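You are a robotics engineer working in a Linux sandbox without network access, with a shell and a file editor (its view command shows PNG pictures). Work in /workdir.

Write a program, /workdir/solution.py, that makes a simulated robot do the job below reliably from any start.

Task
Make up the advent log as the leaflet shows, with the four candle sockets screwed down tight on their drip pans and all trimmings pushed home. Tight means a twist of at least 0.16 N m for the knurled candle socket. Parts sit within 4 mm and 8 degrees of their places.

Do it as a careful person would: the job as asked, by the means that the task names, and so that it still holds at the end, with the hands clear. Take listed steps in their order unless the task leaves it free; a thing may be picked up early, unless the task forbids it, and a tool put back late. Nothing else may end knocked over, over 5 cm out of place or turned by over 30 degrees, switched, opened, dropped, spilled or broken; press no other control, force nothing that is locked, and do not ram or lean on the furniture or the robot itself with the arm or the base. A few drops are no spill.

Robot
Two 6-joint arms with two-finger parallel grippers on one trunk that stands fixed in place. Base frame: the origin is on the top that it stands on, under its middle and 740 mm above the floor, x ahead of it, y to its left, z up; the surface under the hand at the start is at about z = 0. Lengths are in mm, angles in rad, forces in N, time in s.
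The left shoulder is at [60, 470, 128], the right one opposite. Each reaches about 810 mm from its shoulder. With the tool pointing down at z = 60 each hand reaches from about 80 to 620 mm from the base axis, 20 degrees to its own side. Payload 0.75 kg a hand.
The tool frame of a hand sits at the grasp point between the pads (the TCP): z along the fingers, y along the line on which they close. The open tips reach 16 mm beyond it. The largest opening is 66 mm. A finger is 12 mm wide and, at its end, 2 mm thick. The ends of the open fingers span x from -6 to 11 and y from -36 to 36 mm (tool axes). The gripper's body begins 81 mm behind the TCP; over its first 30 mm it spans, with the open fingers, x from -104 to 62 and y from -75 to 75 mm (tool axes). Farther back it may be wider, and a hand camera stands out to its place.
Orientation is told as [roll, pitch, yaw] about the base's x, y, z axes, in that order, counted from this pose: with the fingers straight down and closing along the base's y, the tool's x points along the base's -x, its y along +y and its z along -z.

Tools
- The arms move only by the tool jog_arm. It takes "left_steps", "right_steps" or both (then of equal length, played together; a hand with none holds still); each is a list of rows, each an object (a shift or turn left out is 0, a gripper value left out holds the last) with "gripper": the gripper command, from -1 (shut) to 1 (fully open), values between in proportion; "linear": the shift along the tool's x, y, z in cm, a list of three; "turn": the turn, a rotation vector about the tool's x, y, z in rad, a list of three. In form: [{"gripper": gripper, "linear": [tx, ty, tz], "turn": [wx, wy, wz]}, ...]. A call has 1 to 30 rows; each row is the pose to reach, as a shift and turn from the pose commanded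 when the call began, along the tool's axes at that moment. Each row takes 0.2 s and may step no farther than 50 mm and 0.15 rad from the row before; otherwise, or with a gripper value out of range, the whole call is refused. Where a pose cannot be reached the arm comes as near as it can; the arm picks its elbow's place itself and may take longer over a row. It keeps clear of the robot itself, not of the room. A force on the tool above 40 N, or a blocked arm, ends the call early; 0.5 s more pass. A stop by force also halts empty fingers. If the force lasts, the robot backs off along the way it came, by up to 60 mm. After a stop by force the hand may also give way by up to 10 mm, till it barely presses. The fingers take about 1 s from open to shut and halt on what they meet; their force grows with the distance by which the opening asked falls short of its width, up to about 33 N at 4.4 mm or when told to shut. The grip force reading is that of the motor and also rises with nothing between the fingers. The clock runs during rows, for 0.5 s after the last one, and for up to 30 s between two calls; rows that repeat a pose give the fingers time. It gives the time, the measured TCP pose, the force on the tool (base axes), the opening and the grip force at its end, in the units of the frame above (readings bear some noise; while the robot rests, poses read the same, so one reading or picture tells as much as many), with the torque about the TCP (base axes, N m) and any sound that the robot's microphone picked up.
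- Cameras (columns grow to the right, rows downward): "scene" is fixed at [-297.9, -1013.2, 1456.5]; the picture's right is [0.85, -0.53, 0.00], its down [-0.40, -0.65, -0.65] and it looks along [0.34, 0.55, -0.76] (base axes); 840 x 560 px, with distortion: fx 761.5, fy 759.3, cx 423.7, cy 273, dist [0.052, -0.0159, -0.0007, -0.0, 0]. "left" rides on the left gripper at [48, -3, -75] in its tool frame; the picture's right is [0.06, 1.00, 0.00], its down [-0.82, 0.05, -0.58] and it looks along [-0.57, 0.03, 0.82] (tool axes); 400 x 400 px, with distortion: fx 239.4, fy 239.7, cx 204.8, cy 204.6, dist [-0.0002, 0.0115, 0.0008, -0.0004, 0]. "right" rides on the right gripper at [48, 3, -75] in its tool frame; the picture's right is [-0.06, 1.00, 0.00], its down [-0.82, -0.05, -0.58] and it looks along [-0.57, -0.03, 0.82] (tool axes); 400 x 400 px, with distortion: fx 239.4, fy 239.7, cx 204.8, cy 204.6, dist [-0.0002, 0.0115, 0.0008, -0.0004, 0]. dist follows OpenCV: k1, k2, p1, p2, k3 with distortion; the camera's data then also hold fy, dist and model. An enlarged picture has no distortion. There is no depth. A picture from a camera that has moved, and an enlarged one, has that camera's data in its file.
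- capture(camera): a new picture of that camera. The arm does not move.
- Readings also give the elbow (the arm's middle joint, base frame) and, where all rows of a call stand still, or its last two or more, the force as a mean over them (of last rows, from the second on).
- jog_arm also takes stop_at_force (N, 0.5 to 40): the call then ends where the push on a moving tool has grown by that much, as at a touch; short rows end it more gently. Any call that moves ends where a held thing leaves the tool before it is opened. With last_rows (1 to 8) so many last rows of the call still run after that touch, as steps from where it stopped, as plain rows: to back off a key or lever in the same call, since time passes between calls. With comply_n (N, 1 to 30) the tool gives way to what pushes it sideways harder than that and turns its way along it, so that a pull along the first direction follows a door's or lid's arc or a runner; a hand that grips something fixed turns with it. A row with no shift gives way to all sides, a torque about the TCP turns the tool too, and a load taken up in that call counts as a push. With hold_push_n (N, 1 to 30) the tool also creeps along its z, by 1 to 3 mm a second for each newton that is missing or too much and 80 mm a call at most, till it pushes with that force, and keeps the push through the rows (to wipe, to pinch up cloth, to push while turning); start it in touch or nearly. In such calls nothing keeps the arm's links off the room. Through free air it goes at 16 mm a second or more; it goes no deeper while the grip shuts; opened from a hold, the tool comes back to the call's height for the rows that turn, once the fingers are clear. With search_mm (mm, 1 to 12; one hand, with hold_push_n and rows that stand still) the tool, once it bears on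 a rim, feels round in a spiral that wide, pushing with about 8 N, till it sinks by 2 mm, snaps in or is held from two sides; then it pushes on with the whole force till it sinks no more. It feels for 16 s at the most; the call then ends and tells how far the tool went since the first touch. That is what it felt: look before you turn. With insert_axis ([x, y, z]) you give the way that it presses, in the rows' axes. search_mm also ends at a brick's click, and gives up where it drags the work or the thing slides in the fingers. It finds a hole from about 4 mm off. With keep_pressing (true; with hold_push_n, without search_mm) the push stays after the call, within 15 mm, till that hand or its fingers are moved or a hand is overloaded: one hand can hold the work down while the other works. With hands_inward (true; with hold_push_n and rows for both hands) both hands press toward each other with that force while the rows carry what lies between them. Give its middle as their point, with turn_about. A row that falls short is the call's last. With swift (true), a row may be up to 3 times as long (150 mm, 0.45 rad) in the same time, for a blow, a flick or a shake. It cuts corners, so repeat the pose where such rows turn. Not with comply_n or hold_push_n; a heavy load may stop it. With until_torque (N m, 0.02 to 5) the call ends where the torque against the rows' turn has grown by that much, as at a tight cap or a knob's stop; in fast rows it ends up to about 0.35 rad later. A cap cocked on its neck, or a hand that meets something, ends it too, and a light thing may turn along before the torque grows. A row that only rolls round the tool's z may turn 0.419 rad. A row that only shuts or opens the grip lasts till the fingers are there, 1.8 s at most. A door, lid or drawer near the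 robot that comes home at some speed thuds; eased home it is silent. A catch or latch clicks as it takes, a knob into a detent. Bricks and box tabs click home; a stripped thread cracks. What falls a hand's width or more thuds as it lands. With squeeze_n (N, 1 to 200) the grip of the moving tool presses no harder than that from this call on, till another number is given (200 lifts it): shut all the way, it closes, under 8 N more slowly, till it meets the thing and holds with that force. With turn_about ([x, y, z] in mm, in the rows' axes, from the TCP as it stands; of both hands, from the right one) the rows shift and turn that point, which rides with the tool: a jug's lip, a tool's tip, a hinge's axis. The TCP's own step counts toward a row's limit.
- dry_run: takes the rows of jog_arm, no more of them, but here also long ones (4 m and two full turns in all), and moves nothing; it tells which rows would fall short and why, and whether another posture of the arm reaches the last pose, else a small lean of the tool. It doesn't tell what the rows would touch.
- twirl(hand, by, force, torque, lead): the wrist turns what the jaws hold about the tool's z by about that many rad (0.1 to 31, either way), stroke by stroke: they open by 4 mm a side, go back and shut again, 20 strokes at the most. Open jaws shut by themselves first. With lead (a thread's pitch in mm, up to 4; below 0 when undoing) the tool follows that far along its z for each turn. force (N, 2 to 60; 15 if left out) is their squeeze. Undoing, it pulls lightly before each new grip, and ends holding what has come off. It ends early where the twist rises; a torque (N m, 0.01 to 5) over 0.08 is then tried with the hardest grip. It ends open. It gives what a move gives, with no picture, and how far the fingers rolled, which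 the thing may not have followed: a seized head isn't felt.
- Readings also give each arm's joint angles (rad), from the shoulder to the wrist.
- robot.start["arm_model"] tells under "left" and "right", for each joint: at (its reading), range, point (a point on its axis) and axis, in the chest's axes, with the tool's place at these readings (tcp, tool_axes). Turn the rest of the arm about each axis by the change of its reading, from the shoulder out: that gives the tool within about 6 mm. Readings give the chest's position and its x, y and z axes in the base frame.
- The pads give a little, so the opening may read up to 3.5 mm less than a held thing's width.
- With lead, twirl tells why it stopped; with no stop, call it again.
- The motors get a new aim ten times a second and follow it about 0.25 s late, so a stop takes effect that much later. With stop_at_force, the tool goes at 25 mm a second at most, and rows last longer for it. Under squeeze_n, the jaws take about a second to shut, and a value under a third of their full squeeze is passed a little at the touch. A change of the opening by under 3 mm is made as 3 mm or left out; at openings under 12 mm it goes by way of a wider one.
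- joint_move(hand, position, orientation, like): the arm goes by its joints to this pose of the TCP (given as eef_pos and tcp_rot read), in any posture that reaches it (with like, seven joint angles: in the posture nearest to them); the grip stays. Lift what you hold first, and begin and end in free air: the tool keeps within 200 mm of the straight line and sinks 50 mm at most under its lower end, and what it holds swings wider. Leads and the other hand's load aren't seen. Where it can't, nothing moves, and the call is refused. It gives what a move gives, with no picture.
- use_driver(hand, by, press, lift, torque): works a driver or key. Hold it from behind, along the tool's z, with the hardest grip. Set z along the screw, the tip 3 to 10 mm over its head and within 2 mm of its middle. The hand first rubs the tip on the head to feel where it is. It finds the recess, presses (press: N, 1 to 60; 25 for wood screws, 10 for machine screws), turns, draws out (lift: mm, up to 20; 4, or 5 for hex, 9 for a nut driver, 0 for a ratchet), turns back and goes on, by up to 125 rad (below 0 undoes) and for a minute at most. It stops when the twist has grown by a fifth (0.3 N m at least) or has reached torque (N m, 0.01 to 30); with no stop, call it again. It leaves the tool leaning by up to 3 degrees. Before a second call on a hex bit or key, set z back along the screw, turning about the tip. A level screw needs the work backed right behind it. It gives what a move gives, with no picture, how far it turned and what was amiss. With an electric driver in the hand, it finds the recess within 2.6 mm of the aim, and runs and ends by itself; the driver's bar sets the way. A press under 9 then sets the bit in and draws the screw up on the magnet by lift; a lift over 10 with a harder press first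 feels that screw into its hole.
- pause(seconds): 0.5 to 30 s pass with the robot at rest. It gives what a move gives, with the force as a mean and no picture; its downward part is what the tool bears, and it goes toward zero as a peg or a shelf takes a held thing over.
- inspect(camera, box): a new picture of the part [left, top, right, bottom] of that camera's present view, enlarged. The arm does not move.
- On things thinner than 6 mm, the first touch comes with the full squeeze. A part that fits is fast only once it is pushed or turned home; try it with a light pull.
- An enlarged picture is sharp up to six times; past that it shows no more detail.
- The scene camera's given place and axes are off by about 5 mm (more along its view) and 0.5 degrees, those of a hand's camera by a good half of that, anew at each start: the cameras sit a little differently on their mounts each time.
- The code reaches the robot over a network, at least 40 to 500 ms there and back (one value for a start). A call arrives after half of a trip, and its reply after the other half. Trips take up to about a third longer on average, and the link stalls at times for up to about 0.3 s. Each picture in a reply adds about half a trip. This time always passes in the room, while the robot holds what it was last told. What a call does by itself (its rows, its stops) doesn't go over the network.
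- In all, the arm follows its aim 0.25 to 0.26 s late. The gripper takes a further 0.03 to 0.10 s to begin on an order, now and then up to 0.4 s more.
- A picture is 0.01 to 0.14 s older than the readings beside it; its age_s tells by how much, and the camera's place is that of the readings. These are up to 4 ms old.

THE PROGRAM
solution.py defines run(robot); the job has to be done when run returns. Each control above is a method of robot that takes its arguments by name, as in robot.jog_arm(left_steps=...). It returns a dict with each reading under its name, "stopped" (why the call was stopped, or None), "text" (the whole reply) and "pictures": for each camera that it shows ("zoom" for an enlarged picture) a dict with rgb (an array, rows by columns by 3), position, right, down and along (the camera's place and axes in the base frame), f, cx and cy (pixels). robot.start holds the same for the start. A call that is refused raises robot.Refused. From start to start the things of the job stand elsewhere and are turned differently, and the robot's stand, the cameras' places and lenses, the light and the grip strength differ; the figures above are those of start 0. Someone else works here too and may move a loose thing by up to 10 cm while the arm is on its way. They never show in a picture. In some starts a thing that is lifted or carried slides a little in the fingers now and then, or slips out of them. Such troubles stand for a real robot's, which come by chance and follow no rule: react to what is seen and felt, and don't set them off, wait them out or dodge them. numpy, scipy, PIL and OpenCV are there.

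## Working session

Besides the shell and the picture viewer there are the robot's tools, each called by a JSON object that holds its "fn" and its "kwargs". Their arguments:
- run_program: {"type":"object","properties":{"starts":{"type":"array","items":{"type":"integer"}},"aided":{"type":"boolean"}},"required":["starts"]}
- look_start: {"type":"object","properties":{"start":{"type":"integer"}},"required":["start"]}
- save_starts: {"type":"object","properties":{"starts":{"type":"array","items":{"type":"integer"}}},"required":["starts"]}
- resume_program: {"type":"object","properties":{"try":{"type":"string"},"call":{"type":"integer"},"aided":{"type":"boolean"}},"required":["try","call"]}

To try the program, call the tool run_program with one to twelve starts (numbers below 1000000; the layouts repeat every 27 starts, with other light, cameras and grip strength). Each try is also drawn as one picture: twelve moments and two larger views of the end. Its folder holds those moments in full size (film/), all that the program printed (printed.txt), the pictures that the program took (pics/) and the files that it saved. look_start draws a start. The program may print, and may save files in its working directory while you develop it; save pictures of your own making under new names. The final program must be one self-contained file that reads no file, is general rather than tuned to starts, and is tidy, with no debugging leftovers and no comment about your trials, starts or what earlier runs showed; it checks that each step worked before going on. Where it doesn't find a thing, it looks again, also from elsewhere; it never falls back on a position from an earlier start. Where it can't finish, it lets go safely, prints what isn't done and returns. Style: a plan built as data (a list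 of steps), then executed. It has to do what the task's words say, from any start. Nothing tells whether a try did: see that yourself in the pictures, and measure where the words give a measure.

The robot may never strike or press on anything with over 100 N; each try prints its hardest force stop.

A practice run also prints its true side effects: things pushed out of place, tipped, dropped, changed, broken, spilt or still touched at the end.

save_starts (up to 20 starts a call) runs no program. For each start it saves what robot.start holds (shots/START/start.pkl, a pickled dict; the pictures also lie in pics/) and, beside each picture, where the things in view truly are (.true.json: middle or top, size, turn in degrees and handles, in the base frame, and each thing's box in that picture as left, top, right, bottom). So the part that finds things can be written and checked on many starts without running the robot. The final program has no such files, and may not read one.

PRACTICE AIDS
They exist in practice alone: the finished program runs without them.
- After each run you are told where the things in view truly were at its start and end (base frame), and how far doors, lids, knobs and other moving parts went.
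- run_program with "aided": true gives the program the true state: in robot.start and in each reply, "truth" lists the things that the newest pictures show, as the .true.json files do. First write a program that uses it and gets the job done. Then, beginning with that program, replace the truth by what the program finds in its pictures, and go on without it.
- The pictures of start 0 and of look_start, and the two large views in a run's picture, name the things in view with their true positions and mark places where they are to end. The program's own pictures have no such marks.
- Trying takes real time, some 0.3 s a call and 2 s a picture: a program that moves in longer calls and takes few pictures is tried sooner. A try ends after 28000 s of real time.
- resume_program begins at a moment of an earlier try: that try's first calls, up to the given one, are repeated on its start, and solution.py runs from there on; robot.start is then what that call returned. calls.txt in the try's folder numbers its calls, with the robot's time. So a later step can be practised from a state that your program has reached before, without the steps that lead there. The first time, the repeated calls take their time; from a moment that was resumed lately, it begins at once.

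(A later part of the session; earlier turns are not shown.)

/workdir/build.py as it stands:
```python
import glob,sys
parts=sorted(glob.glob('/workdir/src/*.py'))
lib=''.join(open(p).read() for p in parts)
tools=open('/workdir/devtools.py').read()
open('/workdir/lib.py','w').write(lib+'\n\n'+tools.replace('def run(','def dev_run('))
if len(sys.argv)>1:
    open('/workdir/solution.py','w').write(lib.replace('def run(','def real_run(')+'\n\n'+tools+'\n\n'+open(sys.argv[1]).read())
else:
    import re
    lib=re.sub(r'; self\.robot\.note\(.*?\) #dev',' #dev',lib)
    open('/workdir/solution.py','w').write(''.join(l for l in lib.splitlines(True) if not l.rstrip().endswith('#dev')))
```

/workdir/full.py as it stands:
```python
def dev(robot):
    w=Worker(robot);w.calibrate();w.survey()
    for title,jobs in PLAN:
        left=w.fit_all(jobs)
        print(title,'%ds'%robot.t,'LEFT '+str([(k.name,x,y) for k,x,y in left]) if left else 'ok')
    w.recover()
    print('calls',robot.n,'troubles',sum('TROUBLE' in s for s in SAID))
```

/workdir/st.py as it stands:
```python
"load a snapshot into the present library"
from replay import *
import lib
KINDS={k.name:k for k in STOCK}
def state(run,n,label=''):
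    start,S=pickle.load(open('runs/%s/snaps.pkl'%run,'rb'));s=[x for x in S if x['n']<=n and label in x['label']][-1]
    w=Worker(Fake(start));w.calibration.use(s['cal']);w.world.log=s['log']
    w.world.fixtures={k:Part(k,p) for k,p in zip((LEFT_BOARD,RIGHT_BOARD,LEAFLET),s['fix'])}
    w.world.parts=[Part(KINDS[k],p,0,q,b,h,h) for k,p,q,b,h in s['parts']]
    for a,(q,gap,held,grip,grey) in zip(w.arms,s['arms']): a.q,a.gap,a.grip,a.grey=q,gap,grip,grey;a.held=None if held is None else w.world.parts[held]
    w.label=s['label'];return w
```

```bash
cd /workdir; cat src/k_plan.py; cat src/j_work.py
```

```text
# --------------------------------------------------------------------- plan

BACK_ROW = [(TREE, 50, 100), (STAR, 50, 0), (TREE, 50, -100)]
FRONT_ROW = [(BAUBLE, -50, 178), (CONE, -50, 100), (FLOWER, -50, 0), (CONE, -50, -100), (BAUBLE, -50, -178)]

# The leaflet's steps, each with its jobs: a kind of part and its place on the log.
PLAN = [
    ("lay the drip pans over the studs", [(PAN, x, y) for x, y, _ in STUDS]),
    ("screw the sockets down tight", [(SOCKET, x, y) for x, y, _ in STUDS]),
    ("push the trimmings home", BACK_ROW + FRONT_ROW),
    ("stand the candles in the sockets", [(CANDLE, x, y) for x, y, _ in STUDS]),
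]


def run(robot):
    worker, steps = Worker(robot), list(PLAN)
    try:
        worker.calibrate()
        worker.survey()
        while steps:
            left = worker.fit_all(steps[0][1])
            if left:
                raise Trouble("not in place: " + ", ".join(f"{kind.name} at ({x:.0f}, {y:.0f})" for kind, x, y in left))
            steps.pop(0)
    except Trouble as why:
        print(f"Stopped; {why}. Not done: {'; '.join(title for title, _ in steps)}.")
    worker.recover()


# ------------------------------------------------------------------ working

HOVER = 9.0
ROUNDS, TRIES, PROBES, TURNS = 3, 9, 4, 10
PATIENCE = 5400
SEATED = {PAN: -7, SOCKET: -3}
TIGHT = 2.5
LIGHT_SQUEEZE = 10
PUSH = 25
TWIST = 0.28
PECKS = np.r_[np.zeros((1, 3)), 2.2 * dome([0], 6)[[0, 3, 1, 4, 2, 5]]]
SPIRAL = np.tile(dome([0], 8), (3, 1)) * np.minimum(2.6, 1 + np.arange(24) / 7)[:, None]
SWIVELS = rad([0, -12, 12, -26, 26, -42, 42]), rad(np.arange(60, 301, 15))
PADS = frame(position=(FINGER_MIDDLE, 0, 7))


def sits_well(arm, grasp):
    """Whether the held part still sits in the fingers about as it was taken."""
    kind = arm.held.kind
    meant, now = Part(kind, inverse(grasps_of(kind).tools[grasp])), Part(kind, arm.grip)
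    x, y, z = now.middle - meant.middle
    aside, along, askew = (3.0, 4.5, 0.09) if kind is SOCKET else (7.0, 12.0, 0.25)
    say('  sits', now.middle - meant.middle, '%.1f' % np.degrees(angle_between(now.axis, meant.axis))) #dev
    return math.hypot(x, y) < aside and abs(z) < along and angle_between(now.axis, meant.axis) < askew


class Worker(Looker):
    """Picks the parts and puts them in their places."""

    def fit_all(self, jobs):
        """Do jobs whose order is free, and come back to those that fail; gives those that are left.

        Parts that lie close beside the log go first, before others stand in their way.
        """
        for _ in range(ROUNDS):
            waiting, jobs = list(jobs), []
            while waiting:
                job = min(waiting, key=lambda job: min(map(self.world.elbow_room, self.world.loose(job[0])), default=np.inf))
                waiting.remove(job)
                if not self.fit_part(*job):
                    jobs.append(job)
        return jobs

    def fit_part(self, kind, x, y):
        """Bring a part of this kind to its place on the log, in as many hops as it takes; tells whether it is there."""
        say('JOB', kind.name, x, y) #dev
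        part, failed, fastened, mishap = None, [], False, False
        for _ in range(TRIES):
            if max(arm.reply["time_s"] for arm in self.arms) > PATIENCE:
                break
            try:
                if mishap:
                    mishap = False
                    self.check_log()
                if part not in self.world.parts:
                    part, failed, fastened = self.choose(kind, self.world.home(kind, x, y)), [], False
                    if part is None:
                        return False
                if not self.sight(part):
                    self.check_log()
                    self.search(kind, part.middle)
                    continue
                goal = self.world.home(kind, x, y)
                say(' home?', part.foot + Z * part.bias - goal.point, 'tilt %.1f' % np.degrees(part.tilt)) if fastened else 0 #dev
                if fastened and goal.holds(part, 4.5) and abs(goal.misalignment(part)) < 0.1:
                    part.home, part.pose = True, shifted(part.pose, goal.point - part.foot)
                    return True
                if self.world.is_taken(goal, part):
                    return False
                hop, fastened = plan_hop(self.arms, self.world, part, goal, failed), False
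                stroke = plan_stroke(self.arms, self.world, part) if not hop or hop.pick.cost > TIGHT else None
                if stroke:
                    say(' hop stroke', stroke.arm.name, stroke.shift) #dev
                    self.push_out(part, stroke)
                elif hop:
                    say(' hop', hop.arm.name, 'pitch %.0f w %.0f cost %.1f+%.1f' % (np.degrees(grasps_of(kind).pitches[hop.grasp]), grasps_of(kind).widths[hop.grasp], hop.pick.cost, hop.place.cost), hop.site.point, hop.site.tilt, 'final' * hop.site.final) #dev
                    failed.append(hop)
                    fastened = self.make_hop(part, hop, hop.site.final and goal.holds(part, goal.entry - 3))
                    failed = [hop for hop in failed if hop.site.tilt]
                else:
                    say(' NO HOP') #dev
                    part.stuck += 1
                    return False
            except (Trouble, ValueError) as why:
                say(' TROUBLE', why if isinstance(why, Trouble) else traceback.format_exc()) #dev
                self.recover()
                mishap = True
        return False

    def push_out(self, part, stroke):
        """Push a part along the table with the shut fingers, to where it can be taken."""
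        arm = stroke.arm
        self.robot.tag = 'stroke ' + part.kind.name #dev
        self.park(arm.partner)
        arm.width = arm.fingers(0)
        self.come_to(arm, shifted(stroke.first, Z * 40), stroke.q)
        arm.glide(stroke.first, step=4.0, free=False, stop_at_force=18)
        arm.glide(stroke.last, step=5.0, free=False, stop_at_force=25)
        part.pose = shifted(part.pose, stroke.shift)
        arm.withdraw(Z * 80, Z * 50, Z * 25)
        self.park(arm)
        arm.fingers(OPEN)

    def make_hop(self, part, hop, seated):
        """Take a part to a site and, if that is its last one, fasten it; tells whether that was done.

        What is seated already is not lifted. What has shifted in the fingers is only set down, to be taken anew.
        """
        arm, site, fastened = hop.arm, hop.site, False
        self.grasp(part, hop)
        if not seated:
            self.lift(arm)
            self.place(arm, site, hop.place)
        try:
            self.robot.tag = 'place ' + part.kind.name #dev
            if site.final and part.kind is PAN:
                fastened = True
            elif seated or (site.final and sits_well(arm, hop.grasp)):
                fastened = self.screw(arm) if part.kind is SOCKET else self.push_home(arm, site) or seated
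        finally:
            self.let_go(arm, hop.place.opening)
            part.pose = shifted(hop.place.pose, site.point)
        self.park(arm.partner)
        return fastened

    def choose(self, kind, goal):
        """The loose part of this kind that is best taken next, or None if there is none to be seen."""
        if not self.world.loose(kind):
            self.search(kind)
        return min(self.world.loose(kind), default=None, key=lambda part: (
            not goal.holds(part, 30.0), self.world.elbow_room(part), norm(part.middle - goal.point)))

    def grasp(self, part, hop):
        """Look at a part from just before it, and close the fingers on it."""
        arm, kind, grasps = hop.arm, part.kind, grasps_of(part.kind)
        self.robot.tag = 'pick ' + kind.name #dev
        planned = Part(kind, shifted(hop.pick.pose, Z * part.bias))
        tool, back = planned.pose @ grasps.tools[hop.grasp], frame(position=-Z * BACK_OFF)
        self.park(arm.partner)
        arm.fingers(hop.pick.opening)
        self.come_to(arm, tool @ back, hop.pick.q)
        view = arm.look(planned.middle, 60)
        scene = view, in_the_way(view, planned.middle, self.world.solids(part))
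        seen = fit(planned, [scene], (7, 5, 3, 2, 1.5), (5, 5, 1.5, 1e-3, 1e-3, 0.05), 1.5, 0.2)
        shift = seen.middle - planned.middle
        say('  pre', shift, 'q %.2f' % seen.quality, 'bias %.1f' % part.bias); self.robot.note([view], seen) #dev
        if seen.quality < 0.6 * LEAST_QUALITY[kind]:
            raise Trouble(f"the {kind.name} is not where it was")
        tool = seen.pose @ grasps.tools[hop.grasp]
        arm.glide(tool @ frame(position=-Z * 22))
        arm.glide(tool, step=4.0, free=False, stop_at_force=18)
        miss = arm.pose[:3, 3] - tool[:3, 3]
        if norm(miss) > 12:
            raise Trouble(f"the fingers cannot get to the {kind.name}")
        arm.relax()
        arm.width = width = grasps.widths[hop.grasp]
        soft = kind is FLOWER and grasps.best[hop.grasp]
        gap = arm.fingers(0, LIGHT_SQUEEZE if soft else FULL_SQUEEZE)
        say('  grip miss', miss, 'gap', gap, 'of', width, 'F', arm.force) #dev
        if not (width - 6 if grasps.best[hop.grasp] and not soft else 0.4 * width) < gap < width + 5:
            raise Trouble(f"the fingers missed the {kind.name}")
        arm.held, arm.grip = part, inverse(arm.pose) @ seen.pose
        arm.grip[1, 3] = inverse(grasps.tools[hop.grasp])[1, 3]

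    def lift(self, arm):
        start = arm.pose
        arm.glide(shifted(start, Z * 26), step=4.0, free=False)
        say('  lifted', arm.pose[:3, 3] - start[:3, 3], 'gap', arm.gap, 'F', arm.force) #dev
        arm.glide(shifted(start, Z * 65), free=False)
        self.feel(arm)

    def feel(self, arm):
        """Make sure by the opening that the part is still in the fingers."""
        if arm.gap < 0.3 * arm.width:
            name, arm.held = arm.held.kind.name, None
            raise Trouble(f"the {name} has slipped out of the fingers")

    def observe(self, arm, site):
        """Have the other hand look how the held part stands to the site; gives by how much that is news (mm)."""
        part = arm.held
        for _ in range(2):
            scenes, plays = self.held_scenes(arm, site)
            for swivels, least in zip(SWIVELS, (0.4, 1.0)):
                seen = self.fit_held(arm, scenes, plays, swivels)
                if seen.quality > least * LEAST_QUALITY[part.kind]:
                    if part.kind is CANDLE and part.foot[2] < site.mouth[2]:
                        seen.pose = shifted(seen.pose, seen.axis * ((part.foot - seen.foot) @ seen.axis))
                    say('  observe', brief(seen), 'foot change', seen.foot - part.foot, 'axis change %.1f' % np.degrees(angle_between(seen.axis, part.axis)), 'at', seen.foot - site.mouth); self.robot.note([s[0] for s in scenes], seen) #dev
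                    news = norm(seen.foot - part.foot) + 40 * angle_between(seen.axis, part.axis)
                    arm.grip, part.pose = inverse(arm.pose) @ seen.pose, seen.pose
                    return news
                say('  UNSEEN', brief(seen)); self.robot.note([s[0] for s in scenes], seen) #dev
        raise Trouble(f"the {part.kind.name} is not to be seen in the fingers")

    def held_scenes(self, arm, site):
        """Two pictures of the held part, set right by the marks on the log, each with what may hide the part,
        and how far they may be off."""
        part = arm.held
        self.robot.tag = 'observe ' + part.kind.name #dev
        arm.relax()
        marks = [part.middle] if part.kind is PAN else [site.mouth + Z * 3, site.mouth + Z * 14]
        elevations = (42, 33, 52, 25) if part.kind is PAN else (27, 20, 35, 44, 52)
        views = list(self.look_twice(arm.partner, site.mouth + Z * 20, elevations, 85, marks, [part], 210))
        change, plays = self.register(views, site.mouth)
        if site.mouth[2] > LOG_HEIGHT / 2:
            site.point = apply(change, site.point)
        part.pose = arm.pose @ arm.grip
        scenes = []
        for view in views:
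            view.pose = arm.pose @ inverse(view.partner) @ view.pose
            scenes.append((view, in_the_way(view, part.middle, self.obstacles(arm.partner, part))))
        self.feel(arm)
        return scenes, plays if site.mouth[2] > LOG_HEIGHT / 2 else 0.7

    def fit_held(self, arm, scenes, plays, swivels):
        """Fit the held part, which may have swivelled or slid between the pads."""
        held, axes, tries = arm.held, arm.pose[:3, :3], []
        for angle, slide in itertools.product(swivels, (0, -7, 7)):
            grip = PADS @ frame(turn(Y * angle)) @ inverse(PADS) @ arm.grip @ frame(position=Z * slide)
            tries.append(fit(Part(held.kind, arm.pose @ grip), scenes, (6, 4, 3, 2), (5, 2, 5, 0.07, 0.15, 0.07), 2.0, plays, axes))
        best = max(tries, key=lambda part: part.score - 5 * min(angle_between(part.axis, held.axis), 1.0)
                   - 0.15 * norm(part.middle - held.middle))
        return fit(best, scenes, (2, 1.5, 1.2, 1.2), (3, 2, 3, 0.04, 0.06, 0.04), 1.0, plays, axes)

    def place(self, arm, site, stance):
        """Bring the held part over a site and lower it until it is seen to have gone in."""
        def tool(height, aside=0.0):
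            """The tool's pose with the part's foot so high over the mouth."""
            return shifted(stance.pose, site.mouth + Z * height + aside) @ inverse(arm.grip)

        part = arm.held
        self.come_to(arm, tool(HOVER + 5), stance.q)
        self.feel(arm)
        if site.tilt:
            return arm.glide(tool(-3), step=2.0, free=False)
        for _ in range(PROBES):
            for _ in range(4):
                news = self.observe(arm, site)
                if not self.has_room(arm, tool(-site.entry), tool(HOVER + 10)):
                    self.take_new_stance(arm, site, stance)
                    self.come_to(arm, tool(HOVER + 5), stance.q)
                elif news > 8:
                    arm.glide(tool(HOVER + 10), tool(HOVER))
                else:
                    break
            self.robot.tag = 'place ' + part.kind.name #dev
            if not site.entry:
                self.line_up(arm, site, tool, 0.0, 3.0)
                return arm.glide(tool(-3), step=1.5, free=False)
            self.probe(arm, site, tool)
            self.observe(arm, site)
            x, y, z = part.foot - site.mouth
            if math.hypot(x, y) < (6 if part.kind in TRIMMINGS else 3) and z < SEATED.get(part.kind, -5):
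                return None
            arm.glide(shifted(arm.pose, Z * (HOVER + 3 - z)), step=3.0, free=False)
        raise Trouble(f"the {part.kind.name} finds no way in")

    def has_room(self, arm, *tools):
        q = arm.chain.solve(np.array(tools), arm.true_angles())
        return arm.chain.within_limits(q, 0.03).all() and room_for(arm, q, self.world.solids(arm.held)).min() > -3

    def take_new_stance(self, arm, site, stance):
        """Rise, and change a stance for one that suits the way in which the part has come to sit in the fingers."""
        found = stance_as_held(arm, site, self.world.solids(arm.held))
        say('  new stance', found and found[0]) #dev
        if found is None:
            raise Trouble(f"the {arm.held.kind.name} sits too askew in the fingers")
        stance.q, stance.pose = found
        arm.withdraw(Z * 45, Z * 25)

    def line_up(self, arm, site, tool, aside, slack=0.8):
        """Come down to just above the mouth, again and again until the soft joints stop in the right place."""
        for _ in range(5):
            arm.glide(tool(HOVER + 4, aside), tool(3.0, aside), step=3.0)
            say('  over', arm.held.foot - site.mouth - aside) #dev
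            if norm((arm.held.foot - site.mouth - aside)[:2]) < slack:
                return

    def probe(self, arm, site, tool):
        """Feel for the way in, until the part sinks.

        A pin is set down at one point after another, since rubbing would turn it in the fingers; the others rub round.
        """
        def has_sunk():
            x, y, z = part.foot - site.mouth
            say('  probe', part.foot - site.mouth, 'F', arm.force, 'gap', arm.gap) #dev
            if z < -3:
                arm.glide(tool(-8 if part.kind is SOCKET else -10, np.array([x, y, 0])), step=1.5, free=False)
                say('  deeper', part.foot - site.mouth, 'F', arm.force, 'gap', arm.gap) #dev
            self.feel(arm)
            return (part.foot - site.mouth)[2] < SEATED.get(part.kind, -5) - 1.5

        part = arm.held
        for aside in PECKS[:None if part.kind in TRIMMINGS else 1]:
            if aside.any():
                arm.glide(shifted(arm.pose, Z * 8), step=3.0, free=False)
            self.line_up(arm, site, tool, aside)
            arm.glide(tool(-5, aside), step=1.2, free=False)
            if has_sunk():
                return
        for arc in np.split(SPIRAL, 6) if part.kind not in TRIMMINGS else []:
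            arm.glide(*[tool(-5, aside) for aside in arc], step=1.2, free=False)
            if has_sunk():
                return

    def push_home(self, arm, site):
        """Push the held part down, harder and harder, until it sinks no more; tells whether it bore a firm push."""
        part, force, borne = arm.held, 8, 0.0
        if part.kind is FLOWER:
            arm.fingers(0)
        upright = turn(Z * site.misalignment(part)) @ turn_onto(part.axis, Z) @ part.pose[:3, :3]
        x, y, _ = part.foot + part.axis * max(site.mouth[2] - part.foot[2], 0)
        for _ in range(10):
            start = part.foot.copy()
            try:
                arm.press(frame(upright, (x, y, start[2] - 3)) @ inverse(arm.grip), start, force)
            except Trouble:
                say('  press stopped', extra(arm.reply)) #dev
                if force < PUSH / 2:
                    raise
                return True
            sunk, borne = (start - part.foot)[2], max(borne, arm.force[2])
            say('  press', force, part.foot - site.point, 'F', arm.force, 'gap', arm.gap, 'click' * ('click' in arm.reply['text'])) #dev
            if (sunk < 1 and arm.force[2] > PUSH - 3) or norm(arm.force) > 30 or (part.foot - site.point)[2] < -3:
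                break
            force += np.clip(PUSH - arm.force[2], -3, 7) * (sunk < 3)
        return borne > PUSH / 2

    def screw(self, arm):
        """Run a socket down its thread, stroke by stroke, until it takes the twist."""
        arm.relax()
        self.park(arm.partner)
        low, high, stops = arm.chain.low[5] + 0.3, arm.chain.high[5] - 0.8, 0
        p0 = arm.pose[:3, 3] #dev
        for _ in range(TURNS):
            if not arm.roll_to(high, 0.12, until_torque=0.1):
                twist, stops = self.tighten(arm), stops + 1
                if twist > TWIST - 0.03 * stops:
                    return True
            say('  stroke', 'T %.2f' % arm.twist, arm.pose[:3, 3] - p0, 'gap', arm.gap) #dev
            if stops > 3:
                break
            arm.fingers(arm.width + 10)
            arm.roll_to(low)
            if abs(arm.fingers(0) - arm.width) > 5:
                raise Trouble("the fingers have lost the socket")
        raise Trouble("the socket does not get tight")

    def tighten(self, arm):
        """Turn on in small steps until the twist is reached or the pads roll off; gives the highest twist."""
        start, twists = arm.pose[:3, 3], [0.0, 0.0]
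        for _ in range(12):
            arm.roll_to(arm.aim[5] + 0.02)
            twists.append(arm.twist)
            twist = np.convolve(twists, np.ones(3) / 3).max()
            if twist > TWIST or norm(arm.pose[:3, 3] - start) > 2.5:
                break
        say('  tighten', np.array(twists[2:]) * 100, arm.pose[:3, 3] - start, 'gap', arm.gap, 'CRACK' * ('crack' in arm.reply['text'])) #dev
        arm.relax()
        return twist

    def let_go(self, arm, opening):
        arm.relax()
        arm.held = None
        arm.fingers(opening)
        back = -arm.pose[:3, 2] * BACK_OFF
        arm.withdraw(back, (back + Z * BACK_OFF) / 2, Z * BACK_OFF, back / 2, Z * BACK_OFF / 2)

    def put_down(self, arm):
        """Lay what an arm holds on a free spot of the table, as low as the grip lets it."""
        part, solids = arm.held, self.obstacles(arm)
        arm.withdraw(Z * 40, Z * 20)
        leans = frame(turn(np.outer(rad([0, -20, 20, -35, 35, -50, 50]), Y)) @ DOWN)
        tools = (SPINS[::2, None] @ leans).reshape(-1, 4, 4)
        balls = np.r_[hand_balls(arm.gap + 14), load_of(arm)]
        lowest = (apply(tools, balls[:, :3])[..., 2] - balls[:, 3]).min(1)
        middles = apply(tools @ arm.grip, part.kind.middle)
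        spots = np.array([[x, y, 0] for x in (180, 220) for y in range(-160, 201, 40)], float)
        shifts = spots[:, None] - middles * (1, 1, 0) + np.outer(1 - lowest, Z)
        tools = shifted(tools, shifts).reshape(-1, 4, 4)
        index, q = solve_all(arm, tools, 0.2)
        cost = apply(tools[index] @ arm.grip, part.kind.middle)[:, 2] / 10 + awkwardness(q)
        best = first_clear(arm, q, cost, [solid for solid in solids if solid is not TABLE], 25, load=load_of(arm))
        if best is not None:
            self.come_to(arm, shifted(tools[index[best]], Z * 15), q[best])
            arm.glide(shifted(tools[index[best]], -Z * 2), step=3.0, free=False)
        self.let_go(arm, min(OPEN, arm.gap + 14))

    def recover(self):
        """After a mishap: empty the hands gently and take them out of the way."""
        for arm in sorted(self.arms, key=lambda arm: arm.pose[2, 3] < 200 and arm.gap < OPEN - 3):
            try:
                if arm.held:
                    self.put_down(arm)
                elif arm.pose[2, 3] < 200 and arm.gap < OPEN - 3:
                    self.let_go(arm, min(OPEN, max(arm.gap, arm.width) + 14))
                self.park(arm)
            except Trouble as why:
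                say(' RECOVER', why) #dev
                continue
```

```bash
cd /workdir; python3 build.py full.py; timeout 500 python3 pl.py 17 22 18 21 2>&1 | tail -40; free -m
```

```text
17 (28 hops, 15s)
   hard drip pan [191. 427.   4.] t0['l w54 p7 1.9+0.1']
   hard star [ 656. -383.    6.] t92['r w15 p-75 1.7+0.3', 'l w10 p-15 0.1+0.2']
   none pine cone
22 (29 hops, 17s)
   hard tree [ 501. -201.   11.] t104['r w15 p-82 1.6+1.1', 'l w32 p0 0.1+0.1']
18 (28 hops, 17s)
   hard socket [524. 371.  14.] t90['l w27 p-82 1.4+0.3', 'l w27 p0 0.1+0.2']
   hard socket [175. 394.  14.] t88['STROKE l [ 46. 111.   0.] from [172. 363.  28.] dir [  0.  -0. -10.] (hop 3.1)', 'l w27 p98 0.1+0.1', 'l w27 p30 0.3+0.2', 'l w27 p0 0.1+0.2']
21 (29 hops, 17s)
   hard bauble [ 111. -289.   15.] t73['r w30 p-45 2.3+0.4', 'l w30 p0 0.1+0.1']
               total        used        free      shared  buff/cache   available
Mem:            3984         362        3203          13         687        3622
Swap:              0           0           0
```

```bash
cd /workdir; cat src/i_eyes.py; cat devtools.py
```

```text
# ------------------------------------------------------- looking and moving

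LEAST_QUALITY = {PAN: 0.25, SOCKET: 0.25, CANDLE: 0.22, TREE: 0.19, STAR: 0.28, CONE: 0.16, BAUBLE: 0.28, FLOWER: 0.22}

# For the left arm, with y counted from the log's middle: eye, point on the log, the picture's top, its rise.
CALIBRATION_VIEWS = (
    ((375, 90, 390), (375, 0), (0, -1), 0.0), ((330, 170, 330), (375, 60), (0.5, -1), 0.0),
    ((300, 100, 340), (375, 40), (1, 0), 0.35), ((260, 40, 300), (375, 30), (-1, 0), 0.35),
    ((400, 230, 300), (375, 40), (0, 1), 0.0), ((370, 150, 260), (375, 100), (-1, -0.6), 0.3),
    ((200, 130, 220), (375, 80), (-1, 0.4), 0.3), ((420, 300, 240), (375, 100), (-0.3, 1), 0.1),
    ((230, 120, 190), (375, 100), (1, 0), 0.3))
SURVEY_POINTS = ((170, 50), (140, 250), (220, 430), (450, 460), (630, 420), (660, 230), (570, 270), (460, 290),
                 (470, 70), (310, 190), (300, 370))


def misses_in(view, points, pixels):
    """How far pixels lie from where the points should show, in mm across the line of sight."""
    depths = apply(inverse(view.pose), points.reshape(-1, 3))[:, 2].reshape(points.shape[:-1] + (1,))
    return (pixels - view.project(points)) * depths / view.f


def pan_in(view, pan, solids):
    """The pixel at which a picture shows the middle of a pan, or None."""
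    pixel = view.project(pan.middle)
    if np.abs(pixel / len(view.rgb) - 0.5).max() > 0.48:
        return None
    scenes, axes = [(view, in_the_way(view, pan.middle, solids))], view.pose[:3, :3]
    tries = [fit(Part(PAN, shifted(pan.pose, axes @ shift)), scenes, (7, 5, 3, 2, 1.5, 1.2),
                 (8, 8, 1, 1e-3, 1e-3, 1e-3), 1.5, 0.05, axes) for shift in np.r_[[np.zeros(3)], 7 * dome([0], 4)]]
    seen = max(tries, key=lambda part: part.score)
    PANS.append((seen.quality, seen.score, apply(inverse(view.pose), seen.middle) - apply(inverse(view.pose), pan.middle))) #dev
    return view.project(seen.middle) if seen.quality > 0.3 and seen.score > 30 else None


def marks_in(view, world, others):
    """Points of the log that a picture shows, and their pixels: empty holes and the middles of its pans.

    `others` are solids that the world does not list. A mark that lies far off counts only if another agrees with it.
    """
    eye, solids = view.pose[:3, 3], world.solids() + others
    dots = dark_dots(view, norm(view.on_level(np.full(2, len(view.rgb) / 2), LOG_HEIGHT) - eye))
    if len(dots):
        dots = dots[~hidden(view.on_level(dots, LOG_HEIGHT + 2), eye, solids)]
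    marks = [(*hole, *dot) for hole in world.holes() for dot in dots]
    for pan in world.parts:
        pixel = pan_in(view, pan, world.solids(pan) + others) if pan.kind is PAN and pan.home else None
        marks += [] if pixel is None else [(*pan.middle, *pixel)]
    points, pixels = np.hsplit(np.reshape(marks, (-1, 5)), [3])
    misses = misses_in(view, points, pixels)
    agreeing = (norm(misses[:, None] - misses) < 4) & (norm(misses) < 25)
    support = agreeing.sum(1) - norm(misses) / 8
    good = agreeing[support.argmax()] if len(support) and support.max() > 0 else np.zeros(len(support), bool)
    return points[good], pixels[good]


class Looker:
    """Moves the arms through free air, and keeps the world up to date with what their cameras see."""

    def __init__(self, robot):
        self.robot = robot; WORKER[:] = [self] #dev
        self.arms = left, right = [Arm(robot, name) for name in SIDES]
        left.partner, right.partner = right, left
        self.calibration = Calibration(self.arms)
        self.world = World(self.calibration.log)
        self.survey_views, self.refuted, self.last_lines = [], [], []

    def obstacles(self, arm, *without):
        return self.world.solids(arm.held, *without) + arm_solids(arm.partner)

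    def move(self, arm, q):
        for point in route(arm, q, self.obstacles(arm), load_of(arm)):
            if effort(point, arm.true_angles()) > 0.05:
                arm.swing(point)

    def park(self, arm):
        self.move(arm, arm.chain.solve(frame(DOWN, (250, 470 * arm.side, 300))))

    def come_to(self, arm, tool, like):
        """Go to a pose among the things by way of a roomy one above it."""
        q = [like]
        for height in range(0, 101, 10):
            above = arm.chain.solve(shifted(tool, Z * height), q[-1])
            if not arm.chain.within_limits(above, 0.04) or (height and np.abs(above - q[-1]).max() > 0.3):
                break
            q.append(above)
        if len(q) < 2:
            raise Trouble(f"the {arm.name} arm cannot reach there")
        q = np.array(q[min(2, len(q) - 1):])
        self.move(arm, q[np.argmax(room_for(arm, q, self.obstacles(arm), load=load_of(arm), limit=24.0))])
        arm.glide(tool)

    def nearest_arm(self, point):
        return min(self.arms, key=lambda arm: norm(arm.chain.shoulder - point))

    def clear_views(self, arm, target, elevations, distance, marks=None, without=()):
        """The best clear posture for each place from which the camera sees the target: angles, lines, costs."""
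        q, eyes = viewpoints(arm, target, dome(elevations), distance * np.array([0.85, 1.0, 1.25, 1.55]),
                             self.obstacles(arm, *without), marks)
        cost = (1.5 * np.abs(np.log(norm(eyes - target) / distance)) + 0.12 * effort(q, arm.true_angles())
                + 1.5 * ramp(q[:, 2], 0.85, 0.4) ** 2)
        order = np.argsort(cost)[:900]
        order = order[room_for(arm, q[order], self.obstacles(arm), limit=23.0) >= 22]
        cost[order] += 0.02 * (60 - room_for(arm, q[order], arm_solids(arm.partner), limit=60.0))
        for point in (target if marks is None else marks[0]) + 7 * dome([0], 4) if len(order) else []:
            cost[order] += 0.3 * hidden(point, eyes[order], [solid for solid in self.obstacles(arm, *without)
                                                             if solid.distance(point) > 0])
        order = order[np.argsort(cost[order])]
        lines = unit(eyes[order] - target)
        first = np.unique(lines.round(2) + 0.0, axis=0, return_index=True)[1]
        return q[order[first]], lines[first], cost[order[first]]

    def look_down(self, arm, targets, wishes):
        """A picture of each target that can be seen, from about the direction that is wished for."""
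        views = []
        for target, wish in zip(*np.broadcast_arrays(targets, wishes)):
            q, lines, cost = self.clear_views(arm, target, (88, 75, 62, 50, 38), 320)
            if len(q):
                with contextlib.suppress(Trouble):
                    self.move(arm, q[np.argmin(cost + 3 * angle_between(lines, wish))])
                    views.append(arm.look())
        return views

    def look_twice(self, arm, target, elevations, radius, marks=None, without=(), distance=190):
        """Two enlarged pictures of a place from well apart, and not as the last time; the first elevation is the best."""
        q, lines, cost = self.clear_views(arm, target, elevations, distance, marks, without)
        if not len(q):
            raise Trouble(f"the {arm.name} arm finds no place to look from")
        cost = cost + 1.2 * np.abs(np.arcsin(lines[:, 2]) - rad(elevations[0]))
        cost += sum(0.4 * ramp(angle_between(lines, line), 0.5, 0.1) for line in self.last_lines)
        apart = norm(np.cross(lines[:, None], lines))
        across = np.abs(np.cross(lines[:, None], lines)[..., 2])
        pairs = 1.02 * cost[:, None] + cost + 1 / (apart + 0.02) - 0.6 * across + 0.1 * effort(q[:, None], q)
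        pair = np.unravel_index(np.argmin(pairs), pairs.shape)
        self.last_lines = lines[list(pair)]
        for i in pair:
            self.move(arm, q[i])
            view = arm.look(target, radius)
            view.partner = arm.partner.pose
            yield view

    def register(self, views, near):
        """Follow the log by the marks that pictures show, then shift each picture to agree with it at `near`.

        Gives the log's change of pose, and how far each picture may still be off (mm).
        """
        def change_of(values):
            return flat(*(near[:2] + values[:2]), values[2]) @ flat(*-near[:2], 0)

        def misses(values):
            return [misses_in(view, apply(change_of(values), points), pixels) for view, (points, pixels) in zip(views, marks)]

        marks = [marks_in(view, self.world, arm_solids(view.arm.partner)) for view in views]
        values = least_squares(lambda values: np.r_[np.concatenate(misses(values)).ravel(), values / (6, 6, 0.02)],
                               np.zeros(3), loss="soft_l1").x
        before, after = (norm(np.concatenate(misses(some))).sum() for some in (np.zeros(3), values))
        if norm(values * (1, 1, 150)) < 2.5 or after > 0.5 * before or not all(len(points) for points, _ in marks):
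            values = np.zeros(3)
        say('   reg', values[:2], '%.2f' % np.degrees(values[2]), [m.round(1).tolist() for m in misses(values)]) #dev
        plays = []
        for view, (points, _), miss in zip(views, marks, misses(values)):
            weights = 1 / (900 + norm(points - near) ** 2)
            plays.append(0.015 / math.sqrt(weights.sum() + 3e-5))
            if len(points):
                view.pose = shifted(view.pose, -view.pose[:3, :2] @ np.average(miss, 0, weights))
        self.world.move_log(change_of(values))
        return change_of(values), np.array(plays)

    def calibrate(self):
        """Learn each arm's errors, and where the log lies, from pictures of the log's holes."""
        for arm in self.arms:
            self.park(arm)
        for arm in self.arms:
            self.robot.tag = 'cal' #dev
            mirror, views, used = np.array([1, arm.side, 1]), [], 0
            for eye, point, top, rise in CALIBRATION_VIEWS:
                middle = Y * self.calibration.log[1, 3]
                camera = camera_pose(eye * mirror + middle, (*point, LOG_HEIGHT) * mirror + middle, (*top, 0) * mirror, rise)
                q = arm.chain.solve(shifted(camera, np.outer((0, 25, 50), Y * arm.side)) @ inverse(arm.mount))
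                q = q[arm.chain.within_limits(q, 0.03)]
                if len(q):
                    self.move(arm, q[0])
                    views.append(arm.look())
                    used += self.calibration.add(views[-1]) > 0
                    self.world.log = self.calibration.log
            self.park(arm)
            say(arm.name, 'cal', used, np.degrees(arm.zero), arm.mount[:3, 3] - arm.told_mount[:3, 3]) #dev
            if used < 5:
                raise Trouble(f"the {arm.name} camera did not find the log")
            arm.grey = grey_of(views)
            self.survey_views += views

    def scan(self, lean=0.0):
        """Pictures of the whole table, from above or leaning so much toward the robot."""
        views = []
        for arm in self.arms:
            targets = [(x, arm.side * y + self.world.log[1, 3], 10) for x, y in SURVEY_POINTS]
            views += self.look_down(arm, targets, Z - lean * X)
            self.park(arm)
        return views

    def survey(self):
        """Find the boards, the leaflet and all the parts."""
        self.robot.tag = 'survey' #dev
        views = self.scan()
        for view in views:
            self.calibration.add(view)
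        views, self.survey_views = views + self.survey_views, []
        for view in views:
            view.place()
            materials(view, view.pose[2, 3])
        for arm in self.arms:
            arm.grey = grey_of([view for view in views if view.arm is arm])
        world, y = self.world, self.calibration.log[1, 3]
        world.log = self.calibration.log
        world.fixtures = {kind: find_fixture(kind, x, y + side, views)
                          for kind, x, side in ((LEFT_BOARD, 364, 345), (RIGHT_BOARD, 364, -323), (LEAFLET, 528, 0))}
        say('log', world.log[:3, 3], np.degrees(world.log[1, 0]), [(f.foot, round(f.quality, 2)) for f in world.fixtures.values()]) #dev
        self.take_stock(STOCK, views, (400, y), (350, 540))

    def find_log(self, views):
        """Follow the log if its empty holes or its pans show that it has been pushed well aside."""
        world, log = self.world, self.world.log
        pans = np.reshape([part.middle for part in world.parts if part.kind is PAN and part.home], (-1, 3))
        grid = np.stack(np.meshgrid(*(log[k, 3] + np.arange(-r, r, 3.0) for k, r in enumerate((160, 280))), [50.0]), -1)
        brass = blur(colour_votes(views, grid.transpose(2, 0, 1, 3))[0, ..., BRASS], 5)
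        blobs = grid[..., 0, :][(brass == ndimage.maximum_filter(brass, 15)) & (brass > 0.45)]
        dots = [view.on_level(dark_dots(view, norm(view.pose[:3, 3] - log[:3, 3])), LOG_HEIGHT) for view in views]
        pose, score = max((match_pattern(points[:16], apply(inverse(log), marks), log, 80, 5)
                           for points, marks in [(blobs, pans)] + [(some, world.holes()) for some in dots]),
                          key=lambda match: match[1])
        say(' find_log', pose is not None and pose[:3, 3] - log[:3, 3], score) #dev
        if score > 3.3 and norm(apply(pose, LOG_HOLES) - apply(log, LOG_HOLES)).max() > 9:
            say(' LOG MOVED') #dev
            world.move_log(pose @ inverse(log))

    def check_log(self):
        """Look from above whether the log still lies where it did."""
        self.robot.tag = 'log' #dev
        middle = self.world.log[:3, 3]
        arm = self.nearest_arm(middle)
        self.park(arm.partner)
        self.find_log(self.look_down(arm, middle + np.outer((-110, 0, 110), Y), Z))

    def take_stock(self, kinds, views, centre, reach):
        """Add to the world whichever missing parts of these kinds the pictures show."""
        world = self.world
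        known = [part for part in world.parts if part.sure]
        found = find_parts(kinds, views, world.fixed(), known, centre, reach)
        for part in found:
            world.settle(part)
        world.parts = sift(found + [part for part in world.parts if not part.sure], known, self.refuted)
        [say(' found', brief(part), 's%.0f' % part.score) for part in found if part in world.parts] #dev

    def search(self, kind, near=None):
        """Look for a missing part: about where it was last seen, then all over the table."""
        self.robot.tag = 'search' #dev
        before = sum(part.kind is kind for part in self.world.parts)
        kinds = [other for other in STOCK if other.colour == kind.colour
                 and sum(part.sure and part.kind is other for part in self.world.parts) < STOCK[other]]
        if near is not None:
            arm = self.nearest_arm(near)
            self.park(arm.partner)
            views = self.look_down(arm, near * (1, 1, 0) + Z * 45 + 60 * dome([0], 4), Z + 0.35 * dome([0], 4))
            self.take_stock(kinds, views, near[:2], (180, 180))
        for lean in (0.0, 0.6):
            if sum(part.kind is kind for part in self.world.parts) == before:
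                for arm in self.arms:
                    self.park(arm)
                self.take_stock(kinds, self.scan(lean), (400, self.world.log[1, 3]), (350, 540))

    def strike_off(self, part):
        self.world.parts.remove(part)
        self.refuted += [part] * (not part.sure)

    def sight(self, part):
        """Look closely at a part and note how it lies, or strike it off; tells whether it is there."""
        self.robot.tag = 'sight ' + part.kind.name #dev
        arm = self.nearest_arm(part.middle)
        self.park(arm.partner)
        elevations = (48, 35, 62, 75, 88) if part.middle[2] > 40 else (60, 35, 48, 75, 88)
        try:
            views = list(self.look_twice(arm, part.middle, elevations, 75, without=[part]))
        except Trouble:
            if not part.sure:
                self.strike_off(part)
            raise
        solids = self.world.solids(part)
        scenes = [(view, in_the_way(view, part.middle, solids + arm_solids(arm.partner))) for view in views]
        seen = max(refine(part, scenes, (8, 6, 4, 3, 2, 1.5)), recognise(part.kind, part.middle, scenes, solids),
                   key=lambda part: credit(part, solids))
        say(' sight', brief(part), '->', brief(seen)); self.robot.note(views, seen) #dev
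        if seen.quality < LEAST_QUALITY[part.kind] or gap_under(seen, self.world.fixed()) < -12:
            self.strike_off(part)
            return False
        part.pose, part.quality, part.sure = seen.pose, seen.quality, True
        self.world.settle(part)
        return True
import os, pickle, resource, time, traceback
np.set_printoptions(precision=1,suppress=True,linewidth=170)
class Rec:
    def __init__(self,robot):
        self.r=robot;self.start=robot.start;self.Refused=robot.Refused;self.log=[];self.tag=None;self.n=0;self.truth=robot.start.get('truth');self.t=0;self.notes=[];REC.append(self)
    def __getattr__(self,name):
        def f(**k):
            self.n+=1
            try: r=getattr(self.r,name)(**k)
            except self.Refused as e: self.log.append((name,k,str(e),self.tag,self.n));say('REFUSED',name,e);raise
            slim={a:b for a,b in r.items() if a!='truth' or self.n%1==0 and name=='inspect'}
            if r.get('pictures'):
                os.makedirs('raw',exist_ok=True);slim['pictures']={c:dict(p,rgb='raw/%d%s.png'%(self.n,c)) for c,p in r['pictures'].items()}
                for c,p in r['pictures'].items(): cv2.imwrite(slim['pictures'][c]['rgb'],np.asarray(p['rgb']),[16,1])
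            self.log.append((name,k,slim,self.tag,self.n));self.truth=r.get('truth',self.truth);self.t=r.get('time_s',self.t);return r
        return f
    def note(self,views,*parts):
        for v in views:
            im=np.ascontiguousarray(v.rgb[...,::-1]).copy()
            for p in parts:
                for u in outline(p.kind,p.pose,v,[],2.5)[1]: cv2.circle(im,np.round(u*8).astype(int),6,(0,255,0),-1,cv2.LINE_AA,3)
            self.notes.append((self.n,self.tag,cv2.imencode('.jpg',im,[1,80])[1]))
    def save(self): pickle.dump((self.start,self.log),open('rec.pkl','wb'));pickle.dump(self.notes,open('notes.pkl','wb'));pickle.dump((self.start,SNAPS),open('snaps.pkl','wb'))
def run(robot):
    robot=Rec(robot);t=time.time()
    try: dev(robot)
    except BaseException: print(traceback.format_exc()[-1200:])
    robot.save();open('log.txt','w').write('\n'.join(SAID));print('real %.0f s, cpu %.0f, %d MB'%(time.time()-t,time.process_time(),resource.getrusage(0).ru_maxrss/1024))
SAID=[];REC=[]
def say(*a): SAID.append(('%d %ds '%(REC[0].n,REC[0].t) if REC else '')+' '.join(str(x) for x in a))
def brief(p): return '%s %s t%.0f q%.2f'%(p.kind.name,p.middle,np.degrees(p.tilt),p.quality)
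def extra(r): return str(r['stopped'])+' | '+' '.join(l for l in r['text'].split('\n') if not l.startswith(('left_','right_','chest','time_s','truth','left joints','right joints')))[:400]
SNAPS=[];WORKER=[]
def snap(label):
    if WORKER:
        w=WORKER[0];P=w.world.parts
        SNAPS.append(dict(n=REC[0].n,label=label,log=w.world.log,fix=[f.pose for f in w.world.fixtures.values()],cal=w.calibration.values,
          parts=[(p.kind.name,p.pose.copy(),p.quality,p.bias,bool(p.home)) for p in P],
          arms=[(a.q.copy(),a.gap,P.index(a.held) if a.held in P else None,a.grip,a.grey) for a in w.arms]))
_say=say
def say(*a):
    _say(*a)
    if a and isinstance(a[0],str) and a[0].strip() in('hop','TROUBLE','NO HOP','JOB','observe','RECOVER'): snap(SAID[-1])
def rgb_of(path,p):
    return cv2.imread(path+'/'+p['rgb']) if isinstance(p['rgb'],str) else p['rgb']
PANS=[]
```

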